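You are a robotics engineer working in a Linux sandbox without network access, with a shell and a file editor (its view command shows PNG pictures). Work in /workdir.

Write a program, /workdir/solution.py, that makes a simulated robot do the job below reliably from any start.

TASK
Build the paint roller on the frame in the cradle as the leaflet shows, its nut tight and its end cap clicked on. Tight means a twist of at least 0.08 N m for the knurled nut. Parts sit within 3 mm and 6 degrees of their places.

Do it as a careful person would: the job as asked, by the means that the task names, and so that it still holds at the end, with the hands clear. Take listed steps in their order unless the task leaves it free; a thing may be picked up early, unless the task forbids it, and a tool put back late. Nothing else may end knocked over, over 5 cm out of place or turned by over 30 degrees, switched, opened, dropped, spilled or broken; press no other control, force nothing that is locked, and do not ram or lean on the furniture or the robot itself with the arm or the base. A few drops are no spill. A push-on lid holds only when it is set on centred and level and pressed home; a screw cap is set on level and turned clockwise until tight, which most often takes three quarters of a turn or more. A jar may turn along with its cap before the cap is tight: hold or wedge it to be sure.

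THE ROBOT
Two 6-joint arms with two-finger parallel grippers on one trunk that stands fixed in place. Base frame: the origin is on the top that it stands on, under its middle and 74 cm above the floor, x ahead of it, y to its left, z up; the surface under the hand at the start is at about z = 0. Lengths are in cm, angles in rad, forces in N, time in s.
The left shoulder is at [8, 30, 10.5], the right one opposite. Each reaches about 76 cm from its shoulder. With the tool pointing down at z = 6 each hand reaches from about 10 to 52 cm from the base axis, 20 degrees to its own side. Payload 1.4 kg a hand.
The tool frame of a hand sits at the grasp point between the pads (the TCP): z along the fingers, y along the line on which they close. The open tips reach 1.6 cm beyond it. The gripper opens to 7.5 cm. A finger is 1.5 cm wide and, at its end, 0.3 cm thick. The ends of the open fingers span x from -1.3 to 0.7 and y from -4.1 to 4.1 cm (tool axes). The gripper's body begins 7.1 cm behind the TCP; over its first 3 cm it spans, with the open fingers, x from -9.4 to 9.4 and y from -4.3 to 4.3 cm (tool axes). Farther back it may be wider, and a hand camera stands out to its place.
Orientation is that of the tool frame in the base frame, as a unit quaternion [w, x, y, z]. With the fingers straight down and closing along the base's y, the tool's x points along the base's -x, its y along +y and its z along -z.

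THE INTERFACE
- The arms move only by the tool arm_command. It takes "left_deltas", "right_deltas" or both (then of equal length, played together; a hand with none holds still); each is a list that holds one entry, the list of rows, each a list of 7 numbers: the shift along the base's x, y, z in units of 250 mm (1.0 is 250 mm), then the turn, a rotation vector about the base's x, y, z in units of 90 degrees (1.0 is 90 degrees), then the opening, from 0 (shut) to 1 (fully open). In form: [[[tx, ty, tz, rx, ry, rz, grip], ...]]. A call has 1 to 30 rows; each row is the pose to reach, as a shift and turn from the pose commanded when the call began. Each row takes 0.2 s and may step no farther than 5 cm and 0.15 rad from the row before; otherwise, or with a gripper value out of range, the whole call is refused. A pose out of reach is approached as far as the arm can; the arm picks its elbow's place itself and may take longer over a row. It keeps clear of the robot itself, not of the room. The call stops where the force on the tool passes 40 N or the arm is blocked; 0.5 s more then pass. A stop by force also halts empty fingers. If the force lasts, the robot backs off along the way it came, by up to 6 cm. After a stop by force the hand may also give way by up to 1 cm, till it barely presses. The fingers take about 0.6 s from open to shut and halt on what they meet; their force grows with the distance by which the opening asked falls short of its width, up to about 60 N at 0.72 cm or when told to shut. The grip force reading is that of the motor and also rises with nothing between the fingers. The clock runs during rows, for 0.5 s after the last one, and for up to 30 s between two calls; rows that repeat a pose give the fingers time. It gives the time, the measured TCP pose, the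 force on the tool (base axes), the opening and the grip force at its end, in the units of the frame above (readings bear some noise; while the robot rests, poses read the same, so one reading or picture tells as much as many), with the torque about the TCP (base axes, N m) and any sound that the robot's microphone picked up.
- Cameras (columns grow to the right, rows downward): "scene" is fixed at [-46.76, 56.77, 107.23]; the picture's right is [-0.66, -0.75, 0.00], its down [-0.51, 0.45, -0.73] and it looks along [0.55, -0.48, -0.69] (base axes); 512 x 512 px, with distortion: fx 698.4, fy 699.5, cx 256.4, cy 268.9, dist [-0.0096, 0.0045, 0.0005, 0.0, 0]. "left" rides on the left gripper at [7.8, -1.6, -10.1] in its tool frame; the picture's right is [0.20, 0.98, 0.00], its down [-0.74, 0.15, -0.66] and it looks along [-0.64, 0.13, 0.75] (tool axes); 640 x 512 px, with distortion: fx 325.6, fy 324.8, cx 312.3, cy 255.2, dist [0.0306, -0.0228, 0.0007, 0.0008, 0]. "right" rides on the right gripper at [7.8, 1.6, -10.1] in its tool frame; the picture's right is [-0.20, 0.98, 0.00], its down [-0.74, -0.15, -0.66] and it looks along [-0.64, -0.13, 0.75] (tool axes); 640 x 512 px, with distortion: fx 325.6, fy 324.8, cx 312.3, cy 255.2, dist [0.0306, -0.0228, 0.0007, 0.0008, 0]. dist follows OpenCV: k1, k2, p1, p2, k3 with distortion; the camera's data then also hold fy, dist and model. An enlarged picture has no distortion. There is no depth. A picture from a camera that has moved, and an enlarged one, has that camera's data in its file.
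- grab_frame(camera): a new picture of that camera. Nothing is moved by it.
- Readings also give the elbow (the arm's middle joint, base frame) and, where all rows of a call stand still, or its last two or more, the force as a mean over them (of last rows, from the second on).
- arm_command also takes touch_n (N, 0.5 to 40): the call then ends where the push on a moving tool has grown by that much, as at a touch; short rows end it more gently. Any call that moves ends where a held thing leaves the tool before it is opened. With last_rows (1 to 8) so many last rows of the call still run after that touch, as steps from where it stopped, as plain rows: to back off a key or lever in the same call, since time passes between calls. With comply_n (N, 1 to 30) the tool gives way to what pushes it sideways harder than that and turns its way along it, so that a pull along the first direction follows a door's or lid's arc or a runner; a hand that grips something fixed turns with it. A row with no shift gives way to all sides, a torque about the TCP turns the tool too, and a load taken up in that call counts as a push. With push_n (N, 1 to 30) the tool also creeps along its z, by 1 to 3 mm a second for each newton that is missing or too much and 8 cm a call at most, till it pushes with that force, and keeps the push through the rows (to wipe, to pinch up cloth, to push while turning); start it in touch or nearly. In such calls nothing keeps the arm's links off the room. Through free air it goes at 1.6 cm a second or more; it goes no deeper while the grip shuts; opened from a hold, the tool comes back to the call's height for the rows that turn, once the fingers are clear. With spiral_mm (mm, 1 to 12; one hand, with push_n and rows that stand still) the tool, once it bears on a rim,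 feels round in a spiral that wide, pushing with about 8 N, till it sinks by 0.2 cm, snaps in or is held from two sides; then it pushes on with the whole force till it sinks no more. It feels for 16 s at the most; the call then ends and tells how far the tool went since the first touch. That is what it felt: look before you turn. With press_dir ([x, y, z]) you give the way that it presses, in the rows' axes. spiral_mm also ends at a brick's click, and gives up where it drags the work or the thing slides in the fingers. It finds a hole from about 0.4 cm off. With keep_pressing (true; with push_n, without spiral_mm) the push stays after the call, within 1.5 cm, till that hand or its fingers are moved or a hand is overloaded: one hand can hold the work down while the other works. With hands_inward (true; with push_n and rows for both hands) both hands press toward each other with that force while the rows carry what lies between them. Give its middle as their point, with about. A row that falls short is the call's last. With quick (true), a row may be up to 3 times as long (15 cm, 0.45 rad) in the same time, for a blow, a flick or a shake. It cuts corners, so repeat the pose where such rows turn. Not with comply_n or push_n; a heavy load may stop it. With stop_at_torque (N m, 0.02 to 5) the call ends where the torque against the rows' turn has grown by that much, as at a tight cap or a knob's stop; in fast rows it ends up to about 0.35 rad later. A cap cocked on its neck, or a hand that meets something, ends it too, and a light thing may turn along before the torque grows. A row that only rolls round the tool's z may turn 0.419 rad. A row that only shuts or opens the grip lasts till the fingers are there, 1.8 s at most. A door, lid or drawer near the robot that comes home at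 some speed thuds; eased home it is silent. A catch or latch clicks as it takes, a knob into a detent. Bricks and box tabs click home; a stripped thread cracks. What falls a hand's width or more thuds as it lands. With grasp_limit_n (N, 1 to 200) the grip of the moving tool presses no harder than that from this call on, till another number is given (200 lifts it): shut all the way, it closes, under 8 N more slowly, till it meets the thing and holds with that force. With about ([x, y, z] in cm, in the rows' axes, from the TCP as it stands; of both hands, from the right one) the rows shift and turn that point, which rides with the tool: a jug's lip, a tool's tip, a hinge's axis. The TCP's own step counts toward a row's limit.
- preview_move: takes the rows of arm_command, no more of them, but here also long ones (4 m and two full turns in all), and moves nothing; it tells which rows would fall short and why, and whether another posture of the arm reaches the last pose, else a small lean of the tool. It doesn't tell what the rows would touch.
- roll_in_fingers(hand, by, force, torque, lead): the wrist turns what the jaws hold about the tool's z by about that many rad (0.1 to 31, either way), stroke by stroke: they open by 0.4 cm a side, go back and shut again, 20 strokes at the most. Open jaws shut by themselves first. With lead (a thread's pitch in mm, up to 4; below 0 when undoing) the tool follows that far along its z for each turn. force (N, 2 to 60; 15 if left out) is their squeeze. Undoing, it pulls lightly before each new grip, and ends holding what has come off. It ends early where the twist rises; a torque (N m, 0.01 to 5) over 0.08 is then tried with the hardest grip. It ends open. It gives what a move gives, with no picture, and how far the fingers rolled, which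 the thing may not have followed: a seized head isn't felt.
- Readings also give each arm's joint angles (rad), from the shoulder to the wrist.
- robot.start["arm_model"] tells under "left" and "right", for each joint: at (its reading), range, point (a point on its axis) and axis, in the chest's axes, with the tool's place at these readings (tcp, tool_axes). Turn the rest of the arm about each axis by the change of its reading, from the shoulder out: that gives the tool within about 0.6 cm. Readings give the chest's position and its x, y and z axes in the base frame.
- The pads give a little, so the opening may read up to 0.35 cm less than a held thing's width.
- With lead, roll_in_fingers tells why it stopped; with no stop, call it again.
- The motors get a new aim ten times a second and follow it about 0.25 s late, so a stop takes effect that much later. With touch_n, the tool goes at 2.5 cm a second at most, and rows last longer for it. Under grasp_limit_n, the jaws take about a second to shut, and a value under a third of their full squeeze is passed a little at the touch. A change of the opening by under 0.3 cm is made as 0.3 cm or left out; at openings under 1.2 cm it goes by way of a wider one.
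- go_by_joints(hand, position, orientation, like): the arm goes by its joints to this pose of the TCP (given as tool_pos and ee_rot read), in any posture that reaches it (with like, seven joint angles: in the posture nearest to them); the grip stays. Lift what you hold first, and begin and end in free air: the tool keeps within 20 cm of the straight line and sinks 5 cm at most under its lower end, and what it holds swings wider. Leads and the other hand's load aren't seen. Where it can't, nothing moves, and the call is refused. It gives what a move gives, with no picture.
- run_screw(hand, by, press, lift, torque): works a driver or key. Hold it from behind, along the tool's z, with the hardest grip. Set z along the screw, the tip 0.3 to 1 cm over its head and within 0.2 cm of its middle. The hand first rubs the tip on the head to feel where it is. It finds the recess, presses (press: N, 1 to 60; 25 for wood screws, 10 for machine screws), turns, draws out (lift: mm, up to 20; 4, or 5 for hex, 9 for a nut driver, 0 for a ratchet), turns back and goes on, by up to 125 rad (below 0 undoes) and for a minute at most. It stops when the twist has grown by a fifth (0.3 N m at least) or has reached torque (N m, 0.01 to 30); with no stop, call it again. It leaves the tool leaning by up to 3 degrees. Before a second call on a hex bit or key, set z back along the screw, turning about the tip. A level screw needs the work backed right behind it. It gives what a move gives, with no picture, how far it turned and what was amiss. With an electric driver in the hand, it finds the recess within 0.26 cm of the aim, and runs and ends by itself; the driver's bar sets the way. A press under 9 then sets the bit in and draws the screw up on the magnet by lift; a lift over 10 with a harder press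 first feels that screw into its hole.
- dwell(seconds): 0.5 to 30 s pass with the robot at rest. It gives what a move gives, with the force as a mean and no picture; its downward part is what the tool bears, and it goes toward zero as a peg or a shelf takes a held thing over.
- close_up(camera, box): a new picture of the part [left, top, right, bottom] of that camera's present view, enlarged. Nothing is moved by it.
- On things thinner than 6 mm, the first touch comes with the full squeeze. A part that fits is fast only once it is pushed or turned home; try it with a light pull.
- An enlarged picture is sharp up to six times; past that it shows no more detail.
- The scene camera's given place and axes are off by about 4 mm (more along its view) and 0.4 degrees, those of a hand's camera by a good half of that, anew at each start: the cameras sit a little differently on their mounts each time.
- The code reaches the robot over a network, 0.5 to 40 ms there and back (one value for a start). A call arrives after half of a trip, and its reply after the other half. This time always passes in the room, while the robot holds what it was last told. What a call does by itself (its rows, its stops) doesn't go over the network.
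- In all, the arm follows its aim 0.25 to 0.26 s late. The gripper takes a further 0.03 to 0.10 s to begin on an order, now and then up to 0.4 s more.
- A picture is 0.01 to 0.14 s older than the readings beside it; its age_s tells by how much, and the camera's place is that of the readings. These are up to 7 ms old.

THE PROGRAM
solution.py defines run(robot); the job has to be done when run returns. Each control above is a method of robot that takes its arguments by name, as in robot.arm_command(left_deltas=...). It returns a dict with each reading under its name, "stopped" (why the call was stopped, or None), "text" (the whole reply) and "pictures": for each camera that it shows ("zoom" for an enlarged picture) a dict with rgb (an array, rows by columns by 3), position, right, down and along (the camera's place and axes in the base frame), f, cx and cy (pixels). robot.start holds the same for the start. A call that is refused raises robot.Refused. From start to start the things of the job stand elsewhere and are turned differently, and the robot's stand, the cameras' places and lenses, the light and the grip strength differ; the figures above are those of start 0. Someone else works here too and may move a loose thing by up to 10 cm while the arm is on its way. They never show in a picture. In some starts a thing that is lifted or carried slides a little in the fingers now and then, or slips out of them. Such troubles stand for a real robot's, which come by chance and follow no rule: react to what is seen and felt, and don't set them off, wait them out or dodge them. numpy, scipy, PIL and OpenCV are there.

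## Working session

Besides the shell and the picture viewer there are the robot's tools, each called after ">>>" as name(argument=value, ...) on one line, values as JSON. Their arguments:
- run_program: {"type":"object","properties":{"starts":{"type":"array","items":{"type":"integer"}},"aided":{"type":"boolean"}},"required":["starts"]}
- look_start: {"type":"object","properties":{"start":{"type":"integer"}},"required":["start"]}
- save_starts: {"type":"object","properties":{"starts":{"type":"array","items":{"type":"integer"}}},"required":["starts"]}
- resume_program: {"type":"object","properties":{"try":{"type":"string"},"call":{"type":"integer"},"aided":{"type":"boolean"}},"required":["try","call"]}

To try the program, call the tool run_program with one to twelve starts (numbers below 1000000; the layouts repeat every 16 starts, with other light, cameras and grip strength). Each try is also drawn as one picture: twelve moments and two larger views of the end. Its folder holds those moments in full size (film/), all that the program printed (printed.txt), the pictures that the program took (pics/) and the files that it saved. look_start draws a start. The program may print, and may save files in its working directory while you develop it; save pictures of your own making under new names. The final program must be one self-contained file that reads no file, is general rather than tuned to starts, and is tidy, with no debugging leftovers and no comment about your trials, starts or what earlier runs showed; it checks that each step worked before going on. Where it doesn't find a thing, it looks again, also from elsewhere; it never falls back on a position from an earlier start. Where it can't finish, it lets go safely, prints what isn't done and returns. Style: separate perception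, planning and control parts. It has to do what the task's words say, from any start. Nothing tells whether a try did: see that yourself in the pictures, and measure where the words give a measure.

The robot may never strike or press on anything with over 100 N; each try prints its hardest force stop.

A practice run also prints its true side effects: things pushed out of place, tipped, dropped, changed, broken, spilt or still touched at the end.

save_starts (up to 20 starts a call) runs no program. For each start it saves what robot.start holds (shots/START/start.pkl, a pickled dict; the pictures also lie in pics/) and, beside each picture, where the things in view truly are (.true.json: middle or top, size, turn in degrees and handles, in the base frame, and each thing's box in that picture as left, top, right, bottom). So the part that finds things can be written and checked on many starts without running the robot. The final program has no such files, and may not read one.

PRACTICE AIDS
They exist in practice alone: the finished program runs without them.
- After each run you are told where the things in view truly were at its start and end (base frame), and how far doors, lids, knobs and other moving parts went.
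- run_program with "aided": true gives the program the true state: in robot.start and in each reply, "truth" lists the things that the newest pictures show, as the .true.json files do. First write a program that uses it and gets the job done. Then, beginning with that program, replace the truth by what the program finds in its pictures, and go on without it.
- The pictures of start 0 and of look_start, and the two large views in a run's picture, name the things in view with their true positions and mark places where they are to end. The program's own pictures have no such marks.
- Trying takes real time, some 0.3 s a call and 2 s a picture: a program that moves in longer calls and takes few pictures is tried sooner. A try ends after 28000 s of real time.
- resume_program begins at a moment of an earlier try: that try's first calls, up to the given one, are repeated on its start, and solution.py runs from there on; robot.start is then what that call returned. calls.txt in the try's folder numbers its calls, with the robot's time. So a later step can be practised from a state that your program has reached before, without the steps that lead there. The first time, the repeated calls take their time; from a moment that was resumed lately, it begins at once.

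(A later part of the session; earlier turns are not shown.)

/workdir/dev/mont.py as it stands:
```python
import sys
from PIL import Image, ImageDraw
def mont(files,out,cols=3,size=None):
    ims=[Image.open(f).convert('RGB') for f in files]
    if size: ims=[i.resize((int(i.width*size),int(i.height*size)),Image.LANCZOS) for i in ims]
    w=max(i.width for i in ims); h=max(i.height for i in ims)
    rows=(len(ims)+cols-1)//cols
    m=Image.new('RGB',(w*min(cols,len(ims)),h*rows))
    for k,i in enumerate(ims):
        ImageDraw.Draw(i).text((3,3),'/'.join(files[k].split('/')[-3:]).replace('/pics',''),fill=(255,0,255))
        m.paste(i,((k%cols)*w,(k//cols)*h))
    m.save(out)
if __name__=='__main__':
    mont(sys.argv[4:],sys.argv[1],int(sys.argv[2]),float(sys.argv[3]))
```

>>> run_program(starts=[1,7,14], aided=true)

```text
start 1: the program ran to its end; ended at 71 s after 88 calls; force stops 0; side effects: none; picture: runs/004_start1/film.png
truly, at the start (base frame, cm): spindle collar middle [8.2, -4.4, 0.5], turned -146.0 degrees; spindle collar middle [39.2, 12.6, 0.5], turned -161.0 degrees; flanged roller hub middle [29.8, 25.8, 0.9], turned -176.0 degrees; roller cage middle [24.9, 9.2, 2.4], turned -161.0 degrees; plain roller hub middle [31.9, 10.6, 0.7], turned 46.0 degrees; roller sleeve middle [16.4, 23.2, 5.1], turned 66.0 degrees; knurled nut middle [35.9, -13.7, 0.6], turned -34.0 degrees; roller end cap middle [10.4, 5.0, 0.6], turned 34.0 degrees; folded teal t-shirt middle [33.7, 42.5, 3.1], turned -89.0 degrees; folded teal t-shirt middle [34.0, 42.9, 1.0], turned -91.0 degrees; roller frame middle [36.2, 1.0, 9.3], turned 0.0 degrees; leaflet middle [65.1, -1.1, 13.3], turned -92.0 degrees
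truly, at the end (base frame, cm): spindle collar middle [8.2, -4.4, 0.5], turned -146.0 degrees; spindle collar middle [39.2, 12.6, 0.5], turned -161.0 degrees; flanged roller hub middle [29.8, 25.8, 0.9], turned -176.0 degrees; roller cage middle [24.9, 9.2, 2.4], turned -161.0 degrees; plain roller hub middle [31.9, 10.6, 0.7], turned 46.0 degrees; roller sleeve middle [16.4, 23.2, 5.1], turned 66.0 degrees; knurled nut middle [35.9, -13.7, 0.6], turned -34.0 degrees; roller end cap middle [10.4, 5.0, 0.6], turned 34.0 degrees; folded teal t-shirt middle [33.7, 42.5, 3.1], turned -89.0 degrees; folded teal t-shirt middle [34.0, 42.9, 1.0], turned -91.0 degrees
 0.26 -0.63  0.33] [-2.232 -0.605 -2.326] F [-1.4, 2.4, -1.8] t 24.9 None []
left err [0.02 0.02 0.14] [ 0.186 -0.16   0.595] F [0.0, 0.7, -0.5] t 25.7 None []
left err [ 0.1   0.31 -0.14] [0.704 0.111 1.233] F [1.2, -0.9, 1.2] t 27.0 None []
left err [-0.14  0.19 -0.16] [0.723 0.182 0.351] F [-0.1, -0.6, 1.0] t 27.7 None []
left err [-0.08  0.18 -0.08] [ 0.892  0.381 -0.207] F [1.3, -2.3, 2.1] t 28.6 None []
left err [ 0.12 -0.15  0.03] [-0.43  -0.36  -0.236] F [1.7, -2.3, 2.8] t 29.4 None []
left err [ 0.07 -0.18  0.24] [-0.397 -0.995  0.366] F [1.0, 0.2, 0.8] t 35.3 None []
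left err [-0.39  0.08 -0.23] [-0.704  0.795  0.055] F [-0.3, -0.4, -1.3] t 37.8 None []
right err [-0.16 -0.06 -0.22] [-0.399  0.867 -0.553] F [-0.9, -0.5, -2.6] t 40.3 None []
right err [0.31 0.13 0.03] [ 0.717 -0.242  0.181] F [-1.2, -3.4, -1.9] t 42.3 None []
right err [0.13 0.19 0.07] [ 0.454 -0.182  0.686] F [-0.4, -1.7, -2.0] t 43.0 None []
right err [ 0.06 -0.01  0.06] [-0.313 -0.511 -1.454] F [-2.4, -1.4, -2.1] t 44.7 None []
right err [-0.09 -0.1  -0.01] [-0.469 -0.159  0.936] F [-2.3, -2.3, -2.6] t 45.4 None []
right err [-0.19  0.22  0.04] [1.051 0.124 2.472] F [-0.5, -2.9, -2.5] t 48.4 None []
right err [ 0.02 -0.03  0.  ] [ 0.342 -0.109 -0.993] F [-0.8, -3.1, -1.8] t 49.1 None []
right err [-0.08 -0.52 -0.33] [-1.144  0.124 -2.767] F [0.6, 1.8, 1.6] t 51.0 None []
right err [-0.01 -0.11  0.16] [-0.06  -0.441  0.88 ] F [-2.2, -2.4, -2.4] t 51.7 None []
right err [0.08 0.61 0.36] [ 1.752 -0.909  1.503] F [-2.9, -3.1, -1.7] t 53.2 None []
right err [-0.04 -0.04  0.  ] [-0.161  0.315  0.041] F [-2.6, -3.1, -2.6] t 54.0 None []
right err [-0.11 -0.56 -0.42] [-1.518  0.739 -1.677] F [1.3, 1.5, -0.3] t 55.3 None []
right err [ 0.   -0.09 -0.08] [-0.2    0.111  0.187] F [1.7, 0.4, -0.5] t 56.0 None []
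right err [0.16 0.61 0.16] [ 1.977 -0.556  1.84 ] F [-0.2, -1.6, -2.6] t 58.1 None []
right err [-0.05 -0.05  0.08] [-0.206 -0.046 -0.224] F [-1.4, -3.3, -1.5] t 58.8 None []
right err [-0.02  0.08 -0.01] [-0.148 -0.301 -0.27 ] F [-1.2, -2.3, -1.4] t 59.9 None []
right err [ 0.05 -0.15 -0.09] [-0.459  0.078 -0.565] F [1.2, 1.7, 1.1] t 60.6 None []
right err [-0.3  -0.55 -0.11] [-1.598  1.213 -0.415] F [0.8, 1.7, 2.2] t 61.6 None []
right err [0.06 0.23 0.04] [ 0.283 -0.203  0.188] F [0.7, 3.6, 1.7] t 62.3 None []
right err [0.2  0.25 0.13] [ 0.298 -1.162 -0.26 ] F [0.8, 1.2, 1.4] t 68.3 None []
right err [-0.05 -0.24 -0.09] [ 0.343  0.418 -0.106] F [-1.0, 1.3, -2.7] t 70.8 None []

start 7: the program ran to its end; ended at 70 s after 88 calls; force stops 0; side effects: none; picture: runs/004_start7/film.png
truly, at the start (base frame, cm): spindle collar middle [38.5, -17.6, 0.5], turned -133.0 degrees; spindle collar middle [40.1, 10.5, 0.5], turned -13.0 degrees; flanged roller hub middle [13.8, 5.9, 0.9], turned -9.0 degrees; roller cage middle [19.9, -11.2, 2.4], turned -117.0 degrees; plain roller hub middle [39.6, -10.9, 0.7], turned -58.0 degrees; roller sleeve middle [17.9, 15.9, 5.1], turned 11.0 degrees; knurled nut middle [28.2, -11.7, 0.6], turned -8.0 degrees; roller end cap middle [29.1, -22.4, 0.6], turned 113.0 degrees; folded teal t-shirt middle [33.7, 42.5, 3.1], turned -89.0 degrees; folded teal t-shirt middle [34.0, 42.9, 1.0], turned -91.0 degrees; roller frame middle [36.2, 1.0, 9.3], turned 0.0 degrees; leaflet middle [63.4, 2.4, 13.3], turned -96.0 degrees
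truly, at the end (base frame, cm): spindle collar middle [38.5, -17.6, 0.5], turned -133.0 degrees; spindle collar middle [40.1, 10.5, 0.5], turned -13.0 degrees; flanged roller hub middle [13.8, 5.9, 0.9], turned -9.0 degrees; roller cage middle [19.9, -11.2, 2.4], turned -117.0 degrees; plain roller hub middle [39.6, -10.9, 0.7], turned -58.0 degrees; roller sleeve middle [17.9, 15.9, 5.1], turned 11.0 degrees; knurled nut middle [28.2, -11.7, 0.6], turned -8.0 degrees; roller end cap middle [29.1, -22.4, 0.6], turned 113.0 degrees; folded teal t-shirt middle [33.7, 42.5, 3.1], turned -89.0 degrees; folded teal t-shirt middle [34.0, 42.9, 1.0], turned -91.0 degrees
0.21 -0.55  0.1 ] [-1.719 -0.656 -2.229] F [-0.7, 0.4, -1.9] t 24.6 None []
left err [-0.01  0.11  0.16] [ 0.045 -0.22   0.338] F [-1.5, 2.3, -1.7] t 25.3 None []
left err [ 0.18  0.21 -0.05] [0.134 0.016 1.15 ] F [-2.5, 2.3, -2.2] t 26.6 None []
left err [ 0.01 -0.07 -0.04] [0.385 0.122 0.694] F [-2.0, 2.3, -1.7] t 27.3 None []
left err [-0.29  0.47 -0.18] [ 1.413  0.916 -0.025] F [1.1, -2.1, 1.2] t 28.2 None []
left err [ 0.09 -0.08  0.04] [-0.304 -0.173 -0.355] F [1.5, -2.6, 1.8] t 28.9 None []
left err [ 0.28 -0.29  0.03] [-0.049 -0.738  0.179] F [0.6, -0.3, 1.7] t 34.8 None []
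left err [-0.33 -0.01  0.01] [-0.409  0.421 -0.165] F [0.5, 0.4, -2.3] t 37.3 None []
right err [-0.34  0.02  0.04] [-0.186  1.037 -0.607] F [-0.6, -0.8, -1.4] t 39.8 None []
right err [0.22 0.05 0.  ] [ 0.459 -0.516  0.211] F [-2.0, -1.8, -1.5] t 41.8 None []
right err [0.11 0.17 0.01] [ 0.521 -0.532  0.635] F [-0.5, -2.5, -1.4] t 42.5 None []
right err [ 0.07  0.19 -0.03] [-0.444 -0.044 -1.778] F [-3.6, -1.2, -2.0] t 44.2 None []
right err [-0.07 -0.03 -0.14] [-0.482 -0.175  1.008] F [0.7, 2.3, 1.0] t 44.9 None []
right err [-0.15  0.04  0.1 ] [1.298 0.029 3.106] F [-0.4, -2.2, -2.5] t 47.8 None []
right err [-0.02  0.1   0.06] [ 0.176  0.206 -1.004] F [-0.4, -2.6, -2.8] t 48.5 None []
right err [-0.06 -0.62 -0.27] [-1.059 -0.04  -3.171] F [1.2, 2.3, 2.0] t 50.4 None []
right err [ 0.02 -0.06  0.14] [ 0.119 -0.466  0.798] F [-1.4, -0.6, -2.5] t 51.1 None []
right err [0.28 0.5  0.09] [ 1.491 -0.875  1.426] F [-2.6, -1.9, -3.6] t 52.6 None []
right err [-0.05  0.06  0.02] [0.164 0.531 0.529] F [-3.4, -2.8, -2.2] t 53.3 None []
right err [-0.36 -0.54 -0.32] [-2.265  0.75  -3.578] F [2.6, 0.7, 0.7] t 54.5 None []
right err [ 0.03  0.07 -0.01] [ 0.132 -0.096  1.34 ] F [-1.5, -0.4, -1.3] t 55.1 None []
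right err [0.14 0.67 0.24] [ 2.152 -0.37   2.704] F [-0.8, -2.0, -1.8] t 57.3 None []
right err [0.02 0.   0.06] [ 0.247 -0.305 -0.169] F [0.7, -1.6, -0.8] t 58.0 None []
right err [ 0.08 -0.15  0.04] [-0.497 -0.057 -0.738] F [-1.4, -2.5, -2.3] t 59.1 None []
right err [-0.08 -0.2   0.07] [-0.837  0.258 -0.469] F [-1.0, -2.8, -1.1] t 59.9 None []
right err [-0.19 -0.48 -0.24] [-1.34   0.842 -0.654] F [0.3, 2.6, 1.2] t 60.8 None []
right err [ 0.09  0.13 -0.08] [ 0.78  -0.311  0.017] F [1.2, 2.4, 2.0] t 61.5 None []
right err [ 0.21  0.49 -0.03] [ 0.379 -1.026 -0.23 ] F [1.4, 2.1, 1.6] t 67.4 None []
right err [-0.31 -0.31 -0.02] [0.08  0.65  0.299] F [-0.4, 0.7, -2.0] t 69.9 None []

start 14: the program ran to its end; ended at 70 s after 88 calls; force stops 0; side effects: none; picture: runs/004_start14/film.png
truly, at the start (base frame, cm): spindle collar middle [24.3, 13.0, 0.5], turned 87.0 degrees; spindle collar middle [26.8, -16.5, 0.5], turned 84.0 degrees; flanged roller hub middle [28.3, 20.2, 0.9], turned 19.0 degrees; roller cage middle [42.0, 12.4, 2.4], turned -2.0 degrees; plain roller hub middle [27.0, -9.6, 0.7], turned 70.0 degrees; roller sleeve middle [17.8, 20.0, 5.1], turned -1.0 degrees; knurled nut middle [16.9, 2.5, 0.6], turned -99.0 degrees; roller end cap middle [37.3, -16.8, 0.6], turned -27.0 degrees; folded teal t-shirt middle [33.7, 42.5, 3.1], turned -89.0 degrees; folded teal t-shirt middle [34.0, 42.9, 1.0], turned -91.0 degrees; roller frame middle [36.2, 1.0, 9.3], turned 0.0 degrees; leaflet middle [63.5, 3.1, 13.3], turned -81.0 degrees
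truly, at the end (base frame, cm): spindle collar middle [26.8, -16.5, 0.5], turned 84.0 degrees; flanged roller hub middle [28.3, 20.2, 0.9], turned 19.0 degrees; roller cage middle [42.0, 12.4, 2.4], turned -2.0 degrees; plain roller hub middle [27.0, -9.6, 0.7], turned 70.0 degrees; roller sleeve middle [17.8, 20.0, 5.1], turned -1.0 degrees; roller end cap middle [37.3, -16.8, 0.6], turned -27.0 degrees; folded teal t-shirt middle [33.7, 42.5, 3.1], turned -89.0 degrees; folded teal t-shirt middle [34.0, 42.9, 1.0], turned -91.0 degrees
0.18 -0.69  0.24] [-1.816 -0.163 -2.134] F [0.3, -0.3, -1.0] t 24.8 None []
left err [0.   0.01 0.22] [ 0.018 -0.083  0.16 ] F [0.6, -1.0, 1.2] t 25.5 None []
left err [-0.03  0.12  0.1 ] [-0.008 -0.214  0.288] F [-1.4, 2.6, -2.6] t 26.6 None []
left err [-0.14  0.2   0.08] [ 0.354 -0.022  0.292] F [-0.1, -0.2, 0.3] t 27.3 None []
left err [-0.14  0.37 -0.53] [1.727 0.924 0.426] F [1.5, -2.9, 2.0] t 28.3 None []
left err [ 0.11 -0.13  0.  ] [-0.331 -0.467  0.37 ] F [0.4, -1.3, -0.6] t 29.0 None []
left err [ 0.13 -0.26  0.08] [-0.379 -1.026  0.23 ] F [0.6, -1.0, 1.8] t 34.8 None []
left err [-0.23 -0.03 -0.17] [-0.048  0.398 -0.067] F [-0.6, -0.7, -1.7] t 37.3 None []
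right err [-0.38 -0.35 -0.26] [-0.328  1.141 -0.653] F [-1.8, -0.2, -2.6] t 39.8 None []
right err [0.24 0.26 0.14] [ 0.576 -0.451  0.132] F [-0.8, -2.3, -2.8] t 41.7 None []
right err [0.15 0.3  0.18] [ 0.4   -0.316  0.601] F [-1.7, -3.0, -2.4] t 42.5 None []
right err [ 0.09 -0.04  0.1 ] [-0.486 -0.539 -1.378] F [0.8, -0.1, 0.9] t 44.2 None []
right err [-0.13 -0.06 -0.17] [-0.334  0.17   0.995] F [0.9, 1.5, 0.4] t 45.0 None []
right err [-0.08  0.15  0.28] [1.002 0.002 2.226] F [-1.0, -2.3, -2.3] t 47.9 None []
right err [-0.1  -0.08  0.13] [ 0.303 -0.138 -0.753] F [0.1, -1.1, 0.7] t 48.6 None []
right err [-0.02 -0.35 -0.58] [-1.514  0.042 -2.745] F [-0.5, 1.2, 0.1] t 50.6 None []
right err [ 0.11 -0.09 -0.09] [-0.003  0.046  0.693] F [0.0, -0.2, -0.8] t 51.3 None []
right err [0.04 0.63 0.6 ] [ 1.923 -1.078  1.608] F [-1.4, -2.5, -2.2] t 52.8 None []
right err [-0.12 -0.01  0.03] [-0.094  0.051  0.319] F [-0.4, -0.2, 0.5] t 53.5 None []
right err [-0.25 -0.55 -0.6 ] [-1.959  1.062 -3.337] F [2.8, 2.4, 0.8] t 54.7 None []
right err [ 0.08 -0.03 -0.06] [ 0.132 -0.096  1.34 ] F [0.7, -0.2, -1.0] t 55.4 None []
right err [-0.01  0.77  0.28] [ 1.786 -0.706  1.974] F [-1.2, -3.2, -2.1] t 57.6 None []
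right err [ 0.06 -0.02  0.18] [-0.156  0.282 -0.247] F [-0.4, -0.3, -0.3] t 58.3 None []
right err [ 0.15 -0.17 -0.01] [ 0.007 -0.344 -0.265] F [-0.6, -2.5, -2.1] t 59.5 None []
right err [ 0.17 -0.14 -0.06] [-0.477  0.053 -0.311] F [-2.2, -2.2, -2.6] t 60.2 None []
right err [-0.22 -0.62 -0.33] [-1.701  0.848 -0.169] F [1.1, 2.3, 1.7] t 61.1 None []
right err [0.02 0.19 0.06] [ 0.478 -0.506  0.113] F [2.2, 2.1, 1.5] t 61.8 None []
right err [0.27 0.17 0.13] [ 0.586 -0.832 -0.312] F [1.7, 0.5, 0.5] t 67.9 None []
right err [-0.43 -0.04  0.03] [0.398 0.661 0.02 ] F [-0.8, 1.3, -1.7] t 70.4 None []
```

```bash
cd /workdir; ls runs/004_start1; python3 dev/mont.py /tmp/a.png 4 0.75 $(ls runs/004_start14/pics/*.png | tail -n +4| head -20)
```

```text
calls.txt
film
film.png
log.pkl
pics
printed.txt
solution.py
```

View /tmp/a.png

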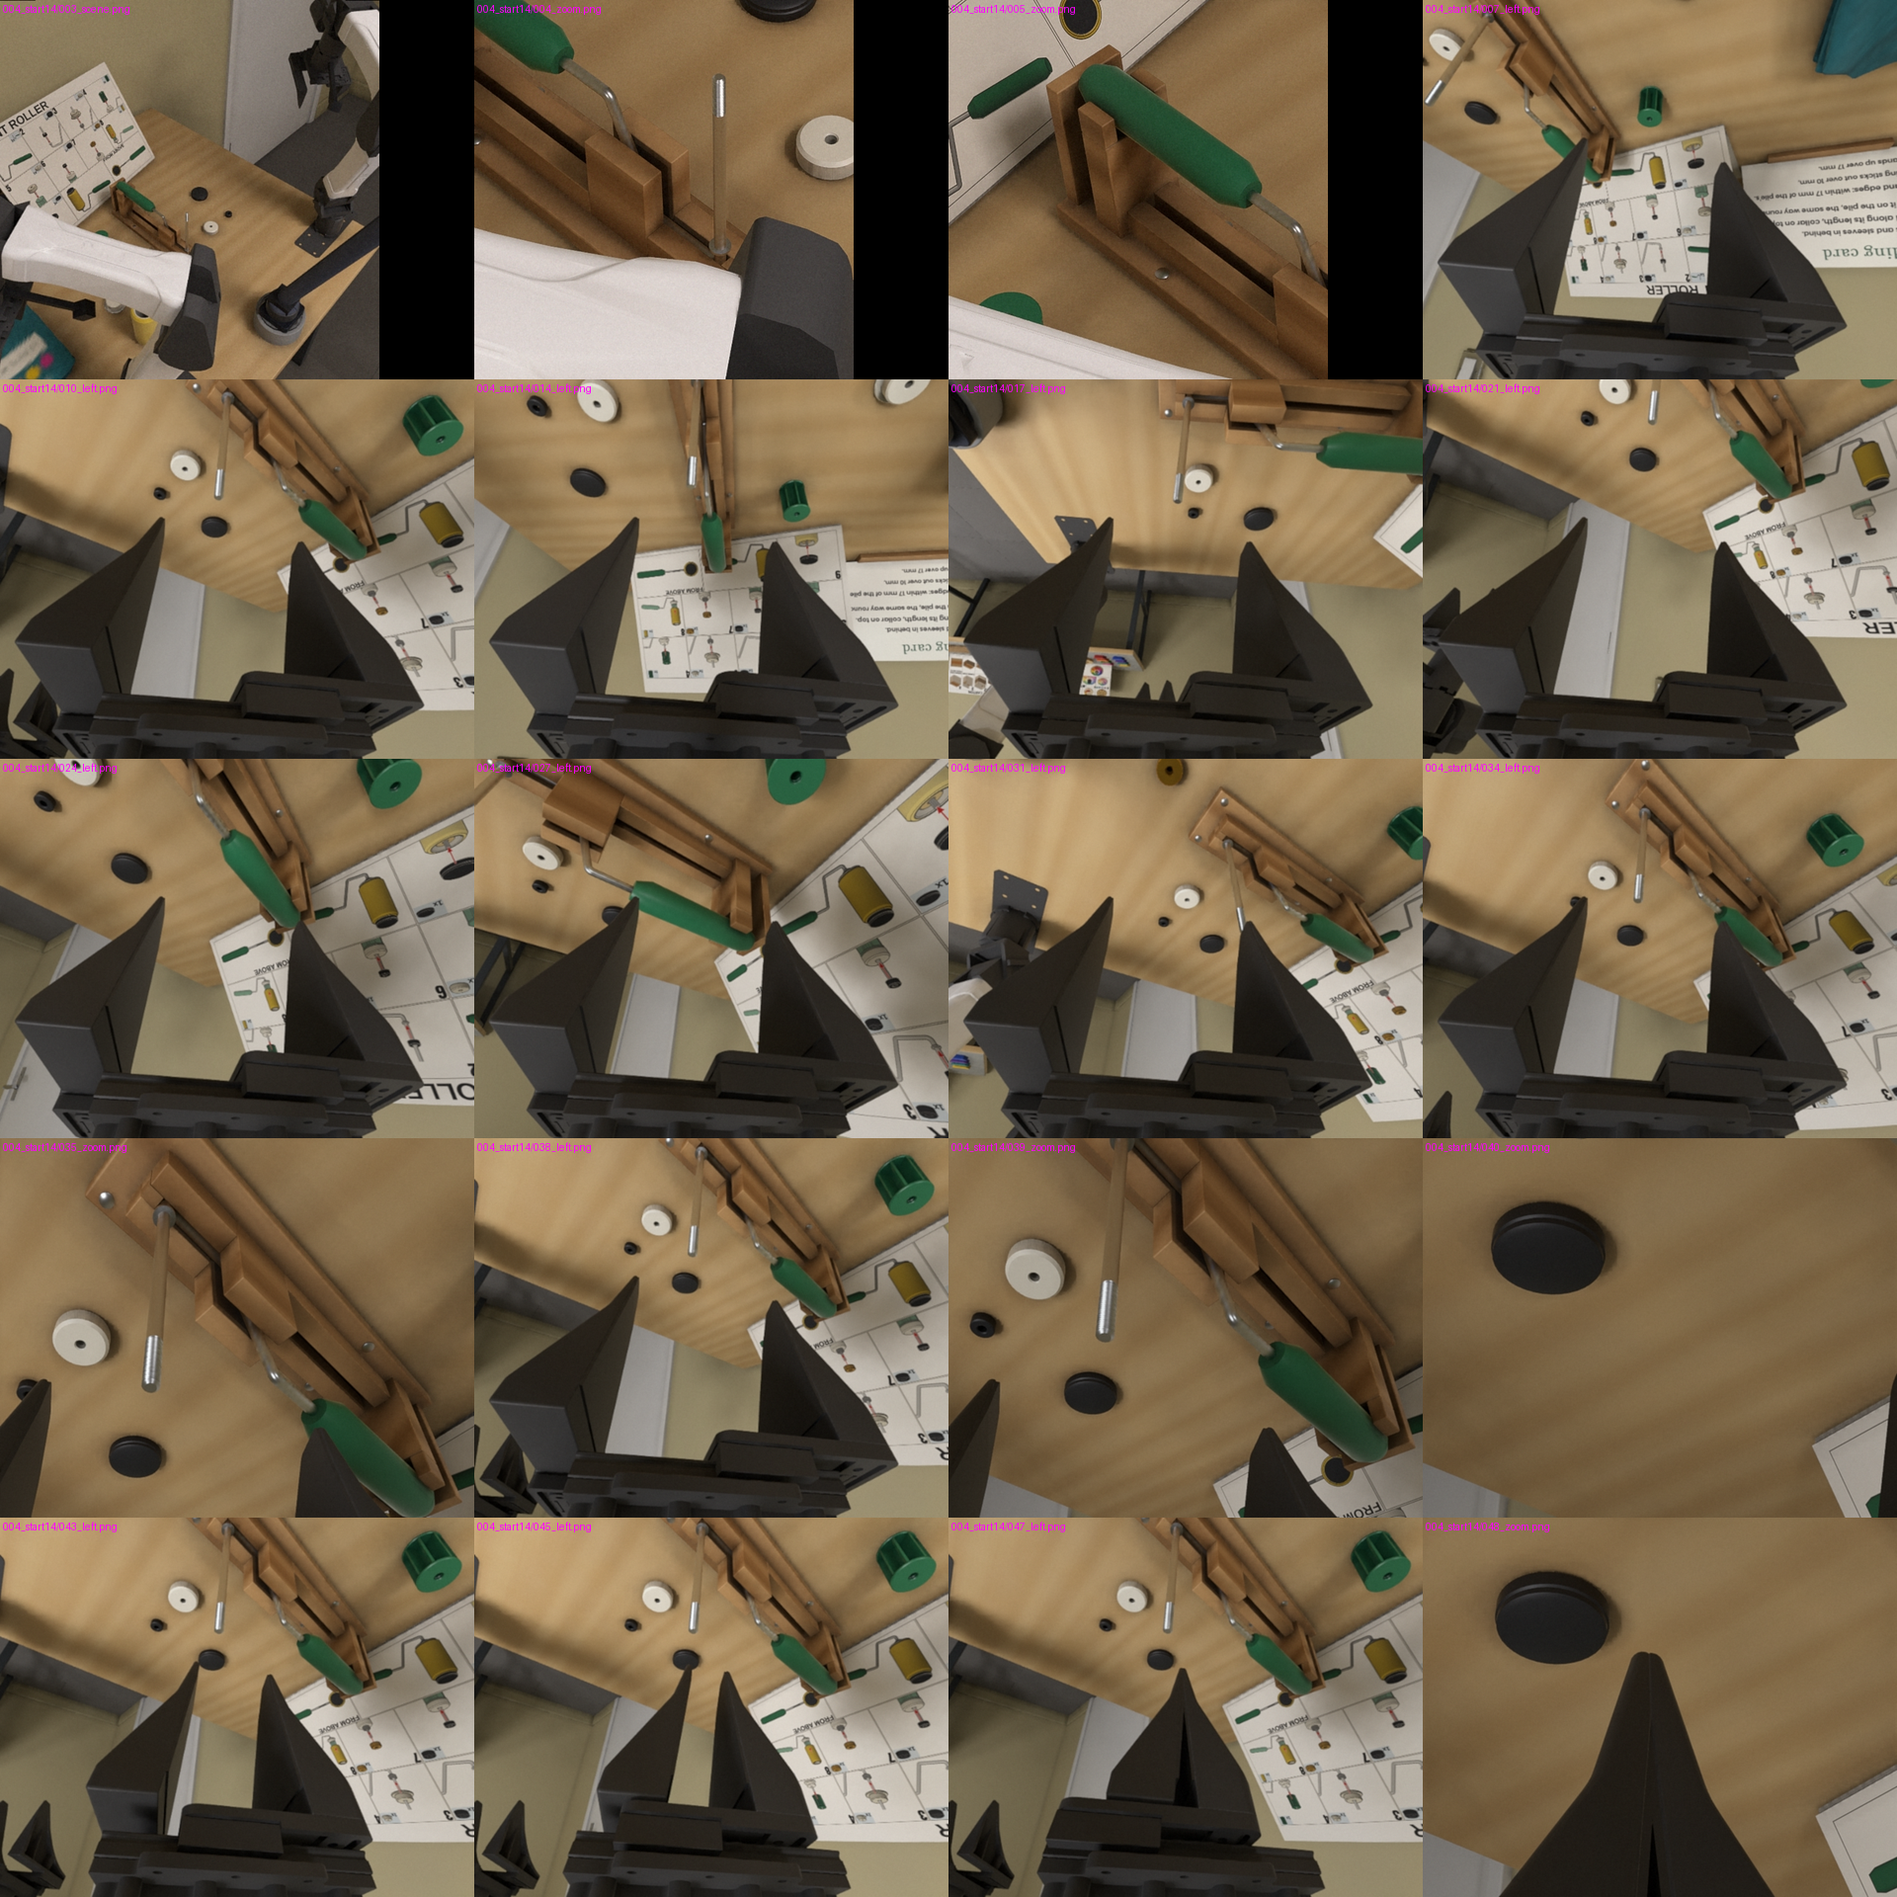

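```bash
cd /workdir; python3 dev/mont.py /tmp/a.png 2 1.8 runs/004_start1/pics/00[45]_zoom.png runs/004_start7/pics/00[45]_zoom.png
```

```text
(no output)
```

View /tmp/a.png

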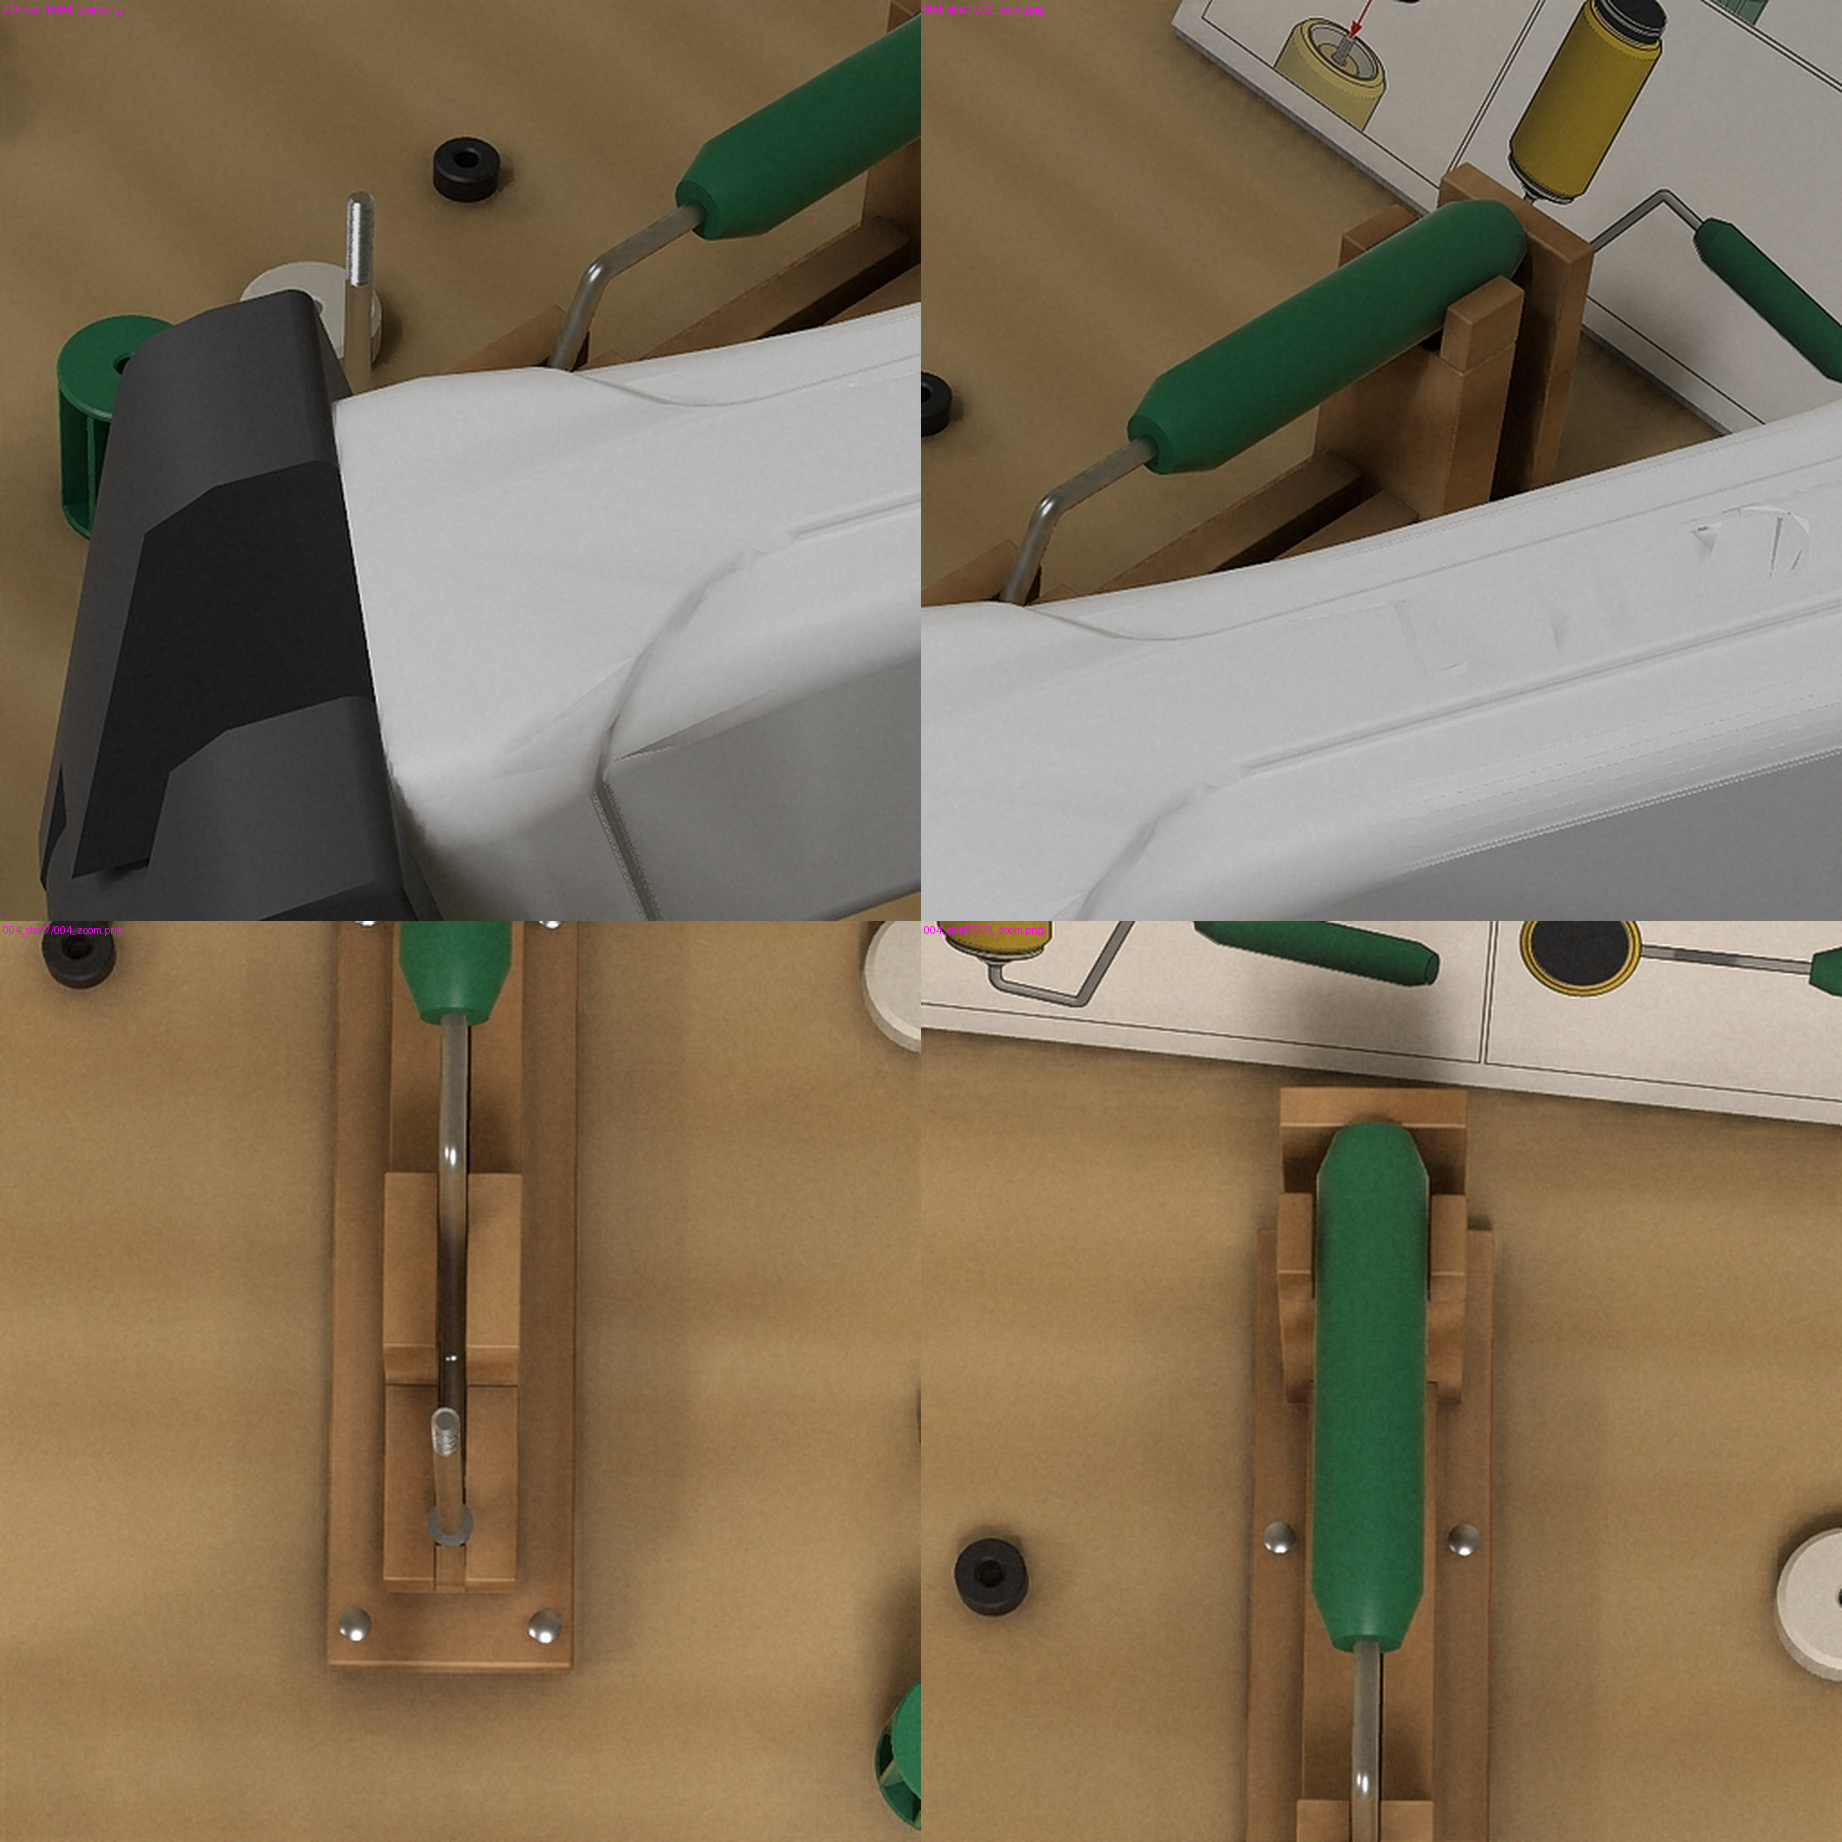

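```bash
cd /workdir; cat > /tmp/t.py <<'EOF'
import json,numpy as np
np.set_printoptions(precision=2,suppress=True)
def ray(f,u,v):
    c=json.load(open(f)); d=np.array(c['along'])+np.array(c['right'])*(u-c['cx'])/c['f']+np.array(c['down'])*(v-c['cy'])/c['f']
    return np.array(c['position']),d
def at(f,u,v,ax,val,off=0):
    o,d=ray(f,u,v); o=o-off; return o+d*(val-o[ax])/d[ax]
A='runs/004_start7/pics/004_zoom.json';B='runs/004_start7/pics/005_zoom.json'
c=at(A,79/1.8,(947-921)/1.8,2,0.9); off=c-np.array([40.1,10.5,.9]); print(off)
off=off+np.array([0,1,0])
for n,f,u,v,z in [('tip',A,446,1420,16.4),('washer',A,450,1523,4.4),('plate nl',A,329,1664,1.0),('plate nr',A,573,1664,1),('screw',A,355,1625,1),('screw',A,545,1626,1),('rail',A,385,1579,3),('rail',A,518,1579,3),('slot',A,436,1579,3),('slot',A,466,1579,3),('cheek',A,385,1346,6.5),('cheek',A,521,1173,6.5),('hnd',A,420,1015,9),('hnd',A,490,1015,9),('hnd',A,400,970,9),('hnd',A,511,970,9),('bend',A,452,1158,9),
  ('screw',B,1279-921,1537,1),('screw',B,1463-921,1539,1),('ear',B,1278-921,1271,9.5),('ear',B,1312-921,1194,9.5),('ear',B,1467-921,1194,9.5),('stop',B,1280-921,1087,10),('stop',B,1467-921,1125,10),('plate far',B,1258-921,1231,1),('hnd',B,1317-921,1180,9),('hnd',B,1345-921,1125,9),('post',B,1283-921,1403,1),('railend',B,1437-921,1383,3)]:
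    print(n,at(f,u/1.8,(v-921)/1.8,2,z,off))
print()
C='runs/002_start1/pics/004_zoom.json';D='runs/002_start1/pics/005_zoom.json';E='runs/004_start1/pics/005_zoom.json'
c=at(C,227,197,2,4.8); off=c-np.array([24.9,9.2,4.8]); print(off); off=off+np.array([0,1,0])
for n,f,u,v,y in [('tip',C,403,67,0),('washer',C,397,365,0),('plate',C,262,414,3),('plateb',C,263,432,3),('screw',C,297,405,2.3),('screw',C,393,494,-2.3),('rail',C,401,427,-1.6),('railb',C,401,464,-1.6),('cheek',D,386,353,-1.6),('cheek',D,484,285,-1.6),('cheekb',D,381,473,-1.6),
  ('hnd',E,(1150-921)/1.8,445/1.8,0),('bend',E,(1048-921)/1.8,500/1.8,0),('wire',E,(1012-921)/1.8,595/1.8,0),('ear',E,(1472-921)/1.8,323/1.8,-2.2),('ear',E,(1523-921)/1.8,288/1.8,-2.2),('earb',E,(1466-921)/1.8,373/1.8,-2.2),('stop',E,(1571-921)/1.8,263/1.8,-2.1),('stop',E,(1594-921)/1.8,246/1.8,-2.1),('stop',E,(1467-921)/1.8,163/1.8,2.1),('railend',E,(1333-921)/1.8,452/1.8,1.6)]:
    print(n,at(f,u,v,1,y,off))
EOF
python3 /tmp/t.py
```

```text
[-0.62  0.4   0.  ]
tip [24.98 -0.   16.4 ]
washer [24.93  0.04  4.4 ]
plate nl [22.03  2.99  1.  ]
plate nr [22.08 -2.94  1.  ]
screw [23.    2.37  1.  ]
screw [23.01 -2.26  1.  ]
rail [23.81  1.6   3.  ]
rail [23.83 -1.58  3.  ]
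slot [23.82  0.38  3.  ]
slot [23.82 -0.34  3.  ]
cheek [28.74  1.57  6.5 ]
cheek [32.92 -1.57  6.5 ]
hnd [35.99  0.79  9.  ]
hnd [36.   -0.82  9.  ]
hnd [37.06  1.27  9.  ]
hnd [37.08 -1.3   9.  ]
bend [32.61  0.02  9.  ]
screw [41.11  2.32  1.  ]
screw [41.09 -2.28  1.  ]
ear [44.77  2.14  9.5 ]
ear [46.66  1.37  9.5 ]
ear [46.69 -2.24  9.5 ]
stop [49.07  2.13 10.  ]
stop [48.17 -2.23 10.  ]
plate far [49.14  2.95  1.  ]
hnd [47.21  1.27  9.  ]
hnd [48.57  0.63  9.  ]
post [44.61  2.26  1.  ]
railend [44.44 -1.6   3.  ]

[-0.47  1.01 -0.  ]
tip [24.98  0.   16.24]
washer [25.05  0.    3.74]
plate [22.11  3.    0.98]
plateb [22.14  3.    0.11]
screw [22.95  2.3   1.4 ]
screw [22.97 -2.3   1.33]
rail [23.85 -1.6   3.15]
railb [23.9  -1.6   1.41]
cheek [28.55 -1.6   6.91]
cheek [32.62 -1.6   7.24]
cheekb [28.65 -1.6   1.42]
hnd [35.79  0.    9.46]
bend [32.46  0.    9.67]
wire [31.48  0.    7.16]
ear [44.53 -2.2   9.96]
ear [46.33 -2.2  10.1 ]
earb [44.6  -2.2   8.28]
stop [48.25 -2.1   9.81]
stop [49.08 -2.1   9.92]
stop [48.97  2.1  10.  ]
railend [44.56  1.6   2.91]
```

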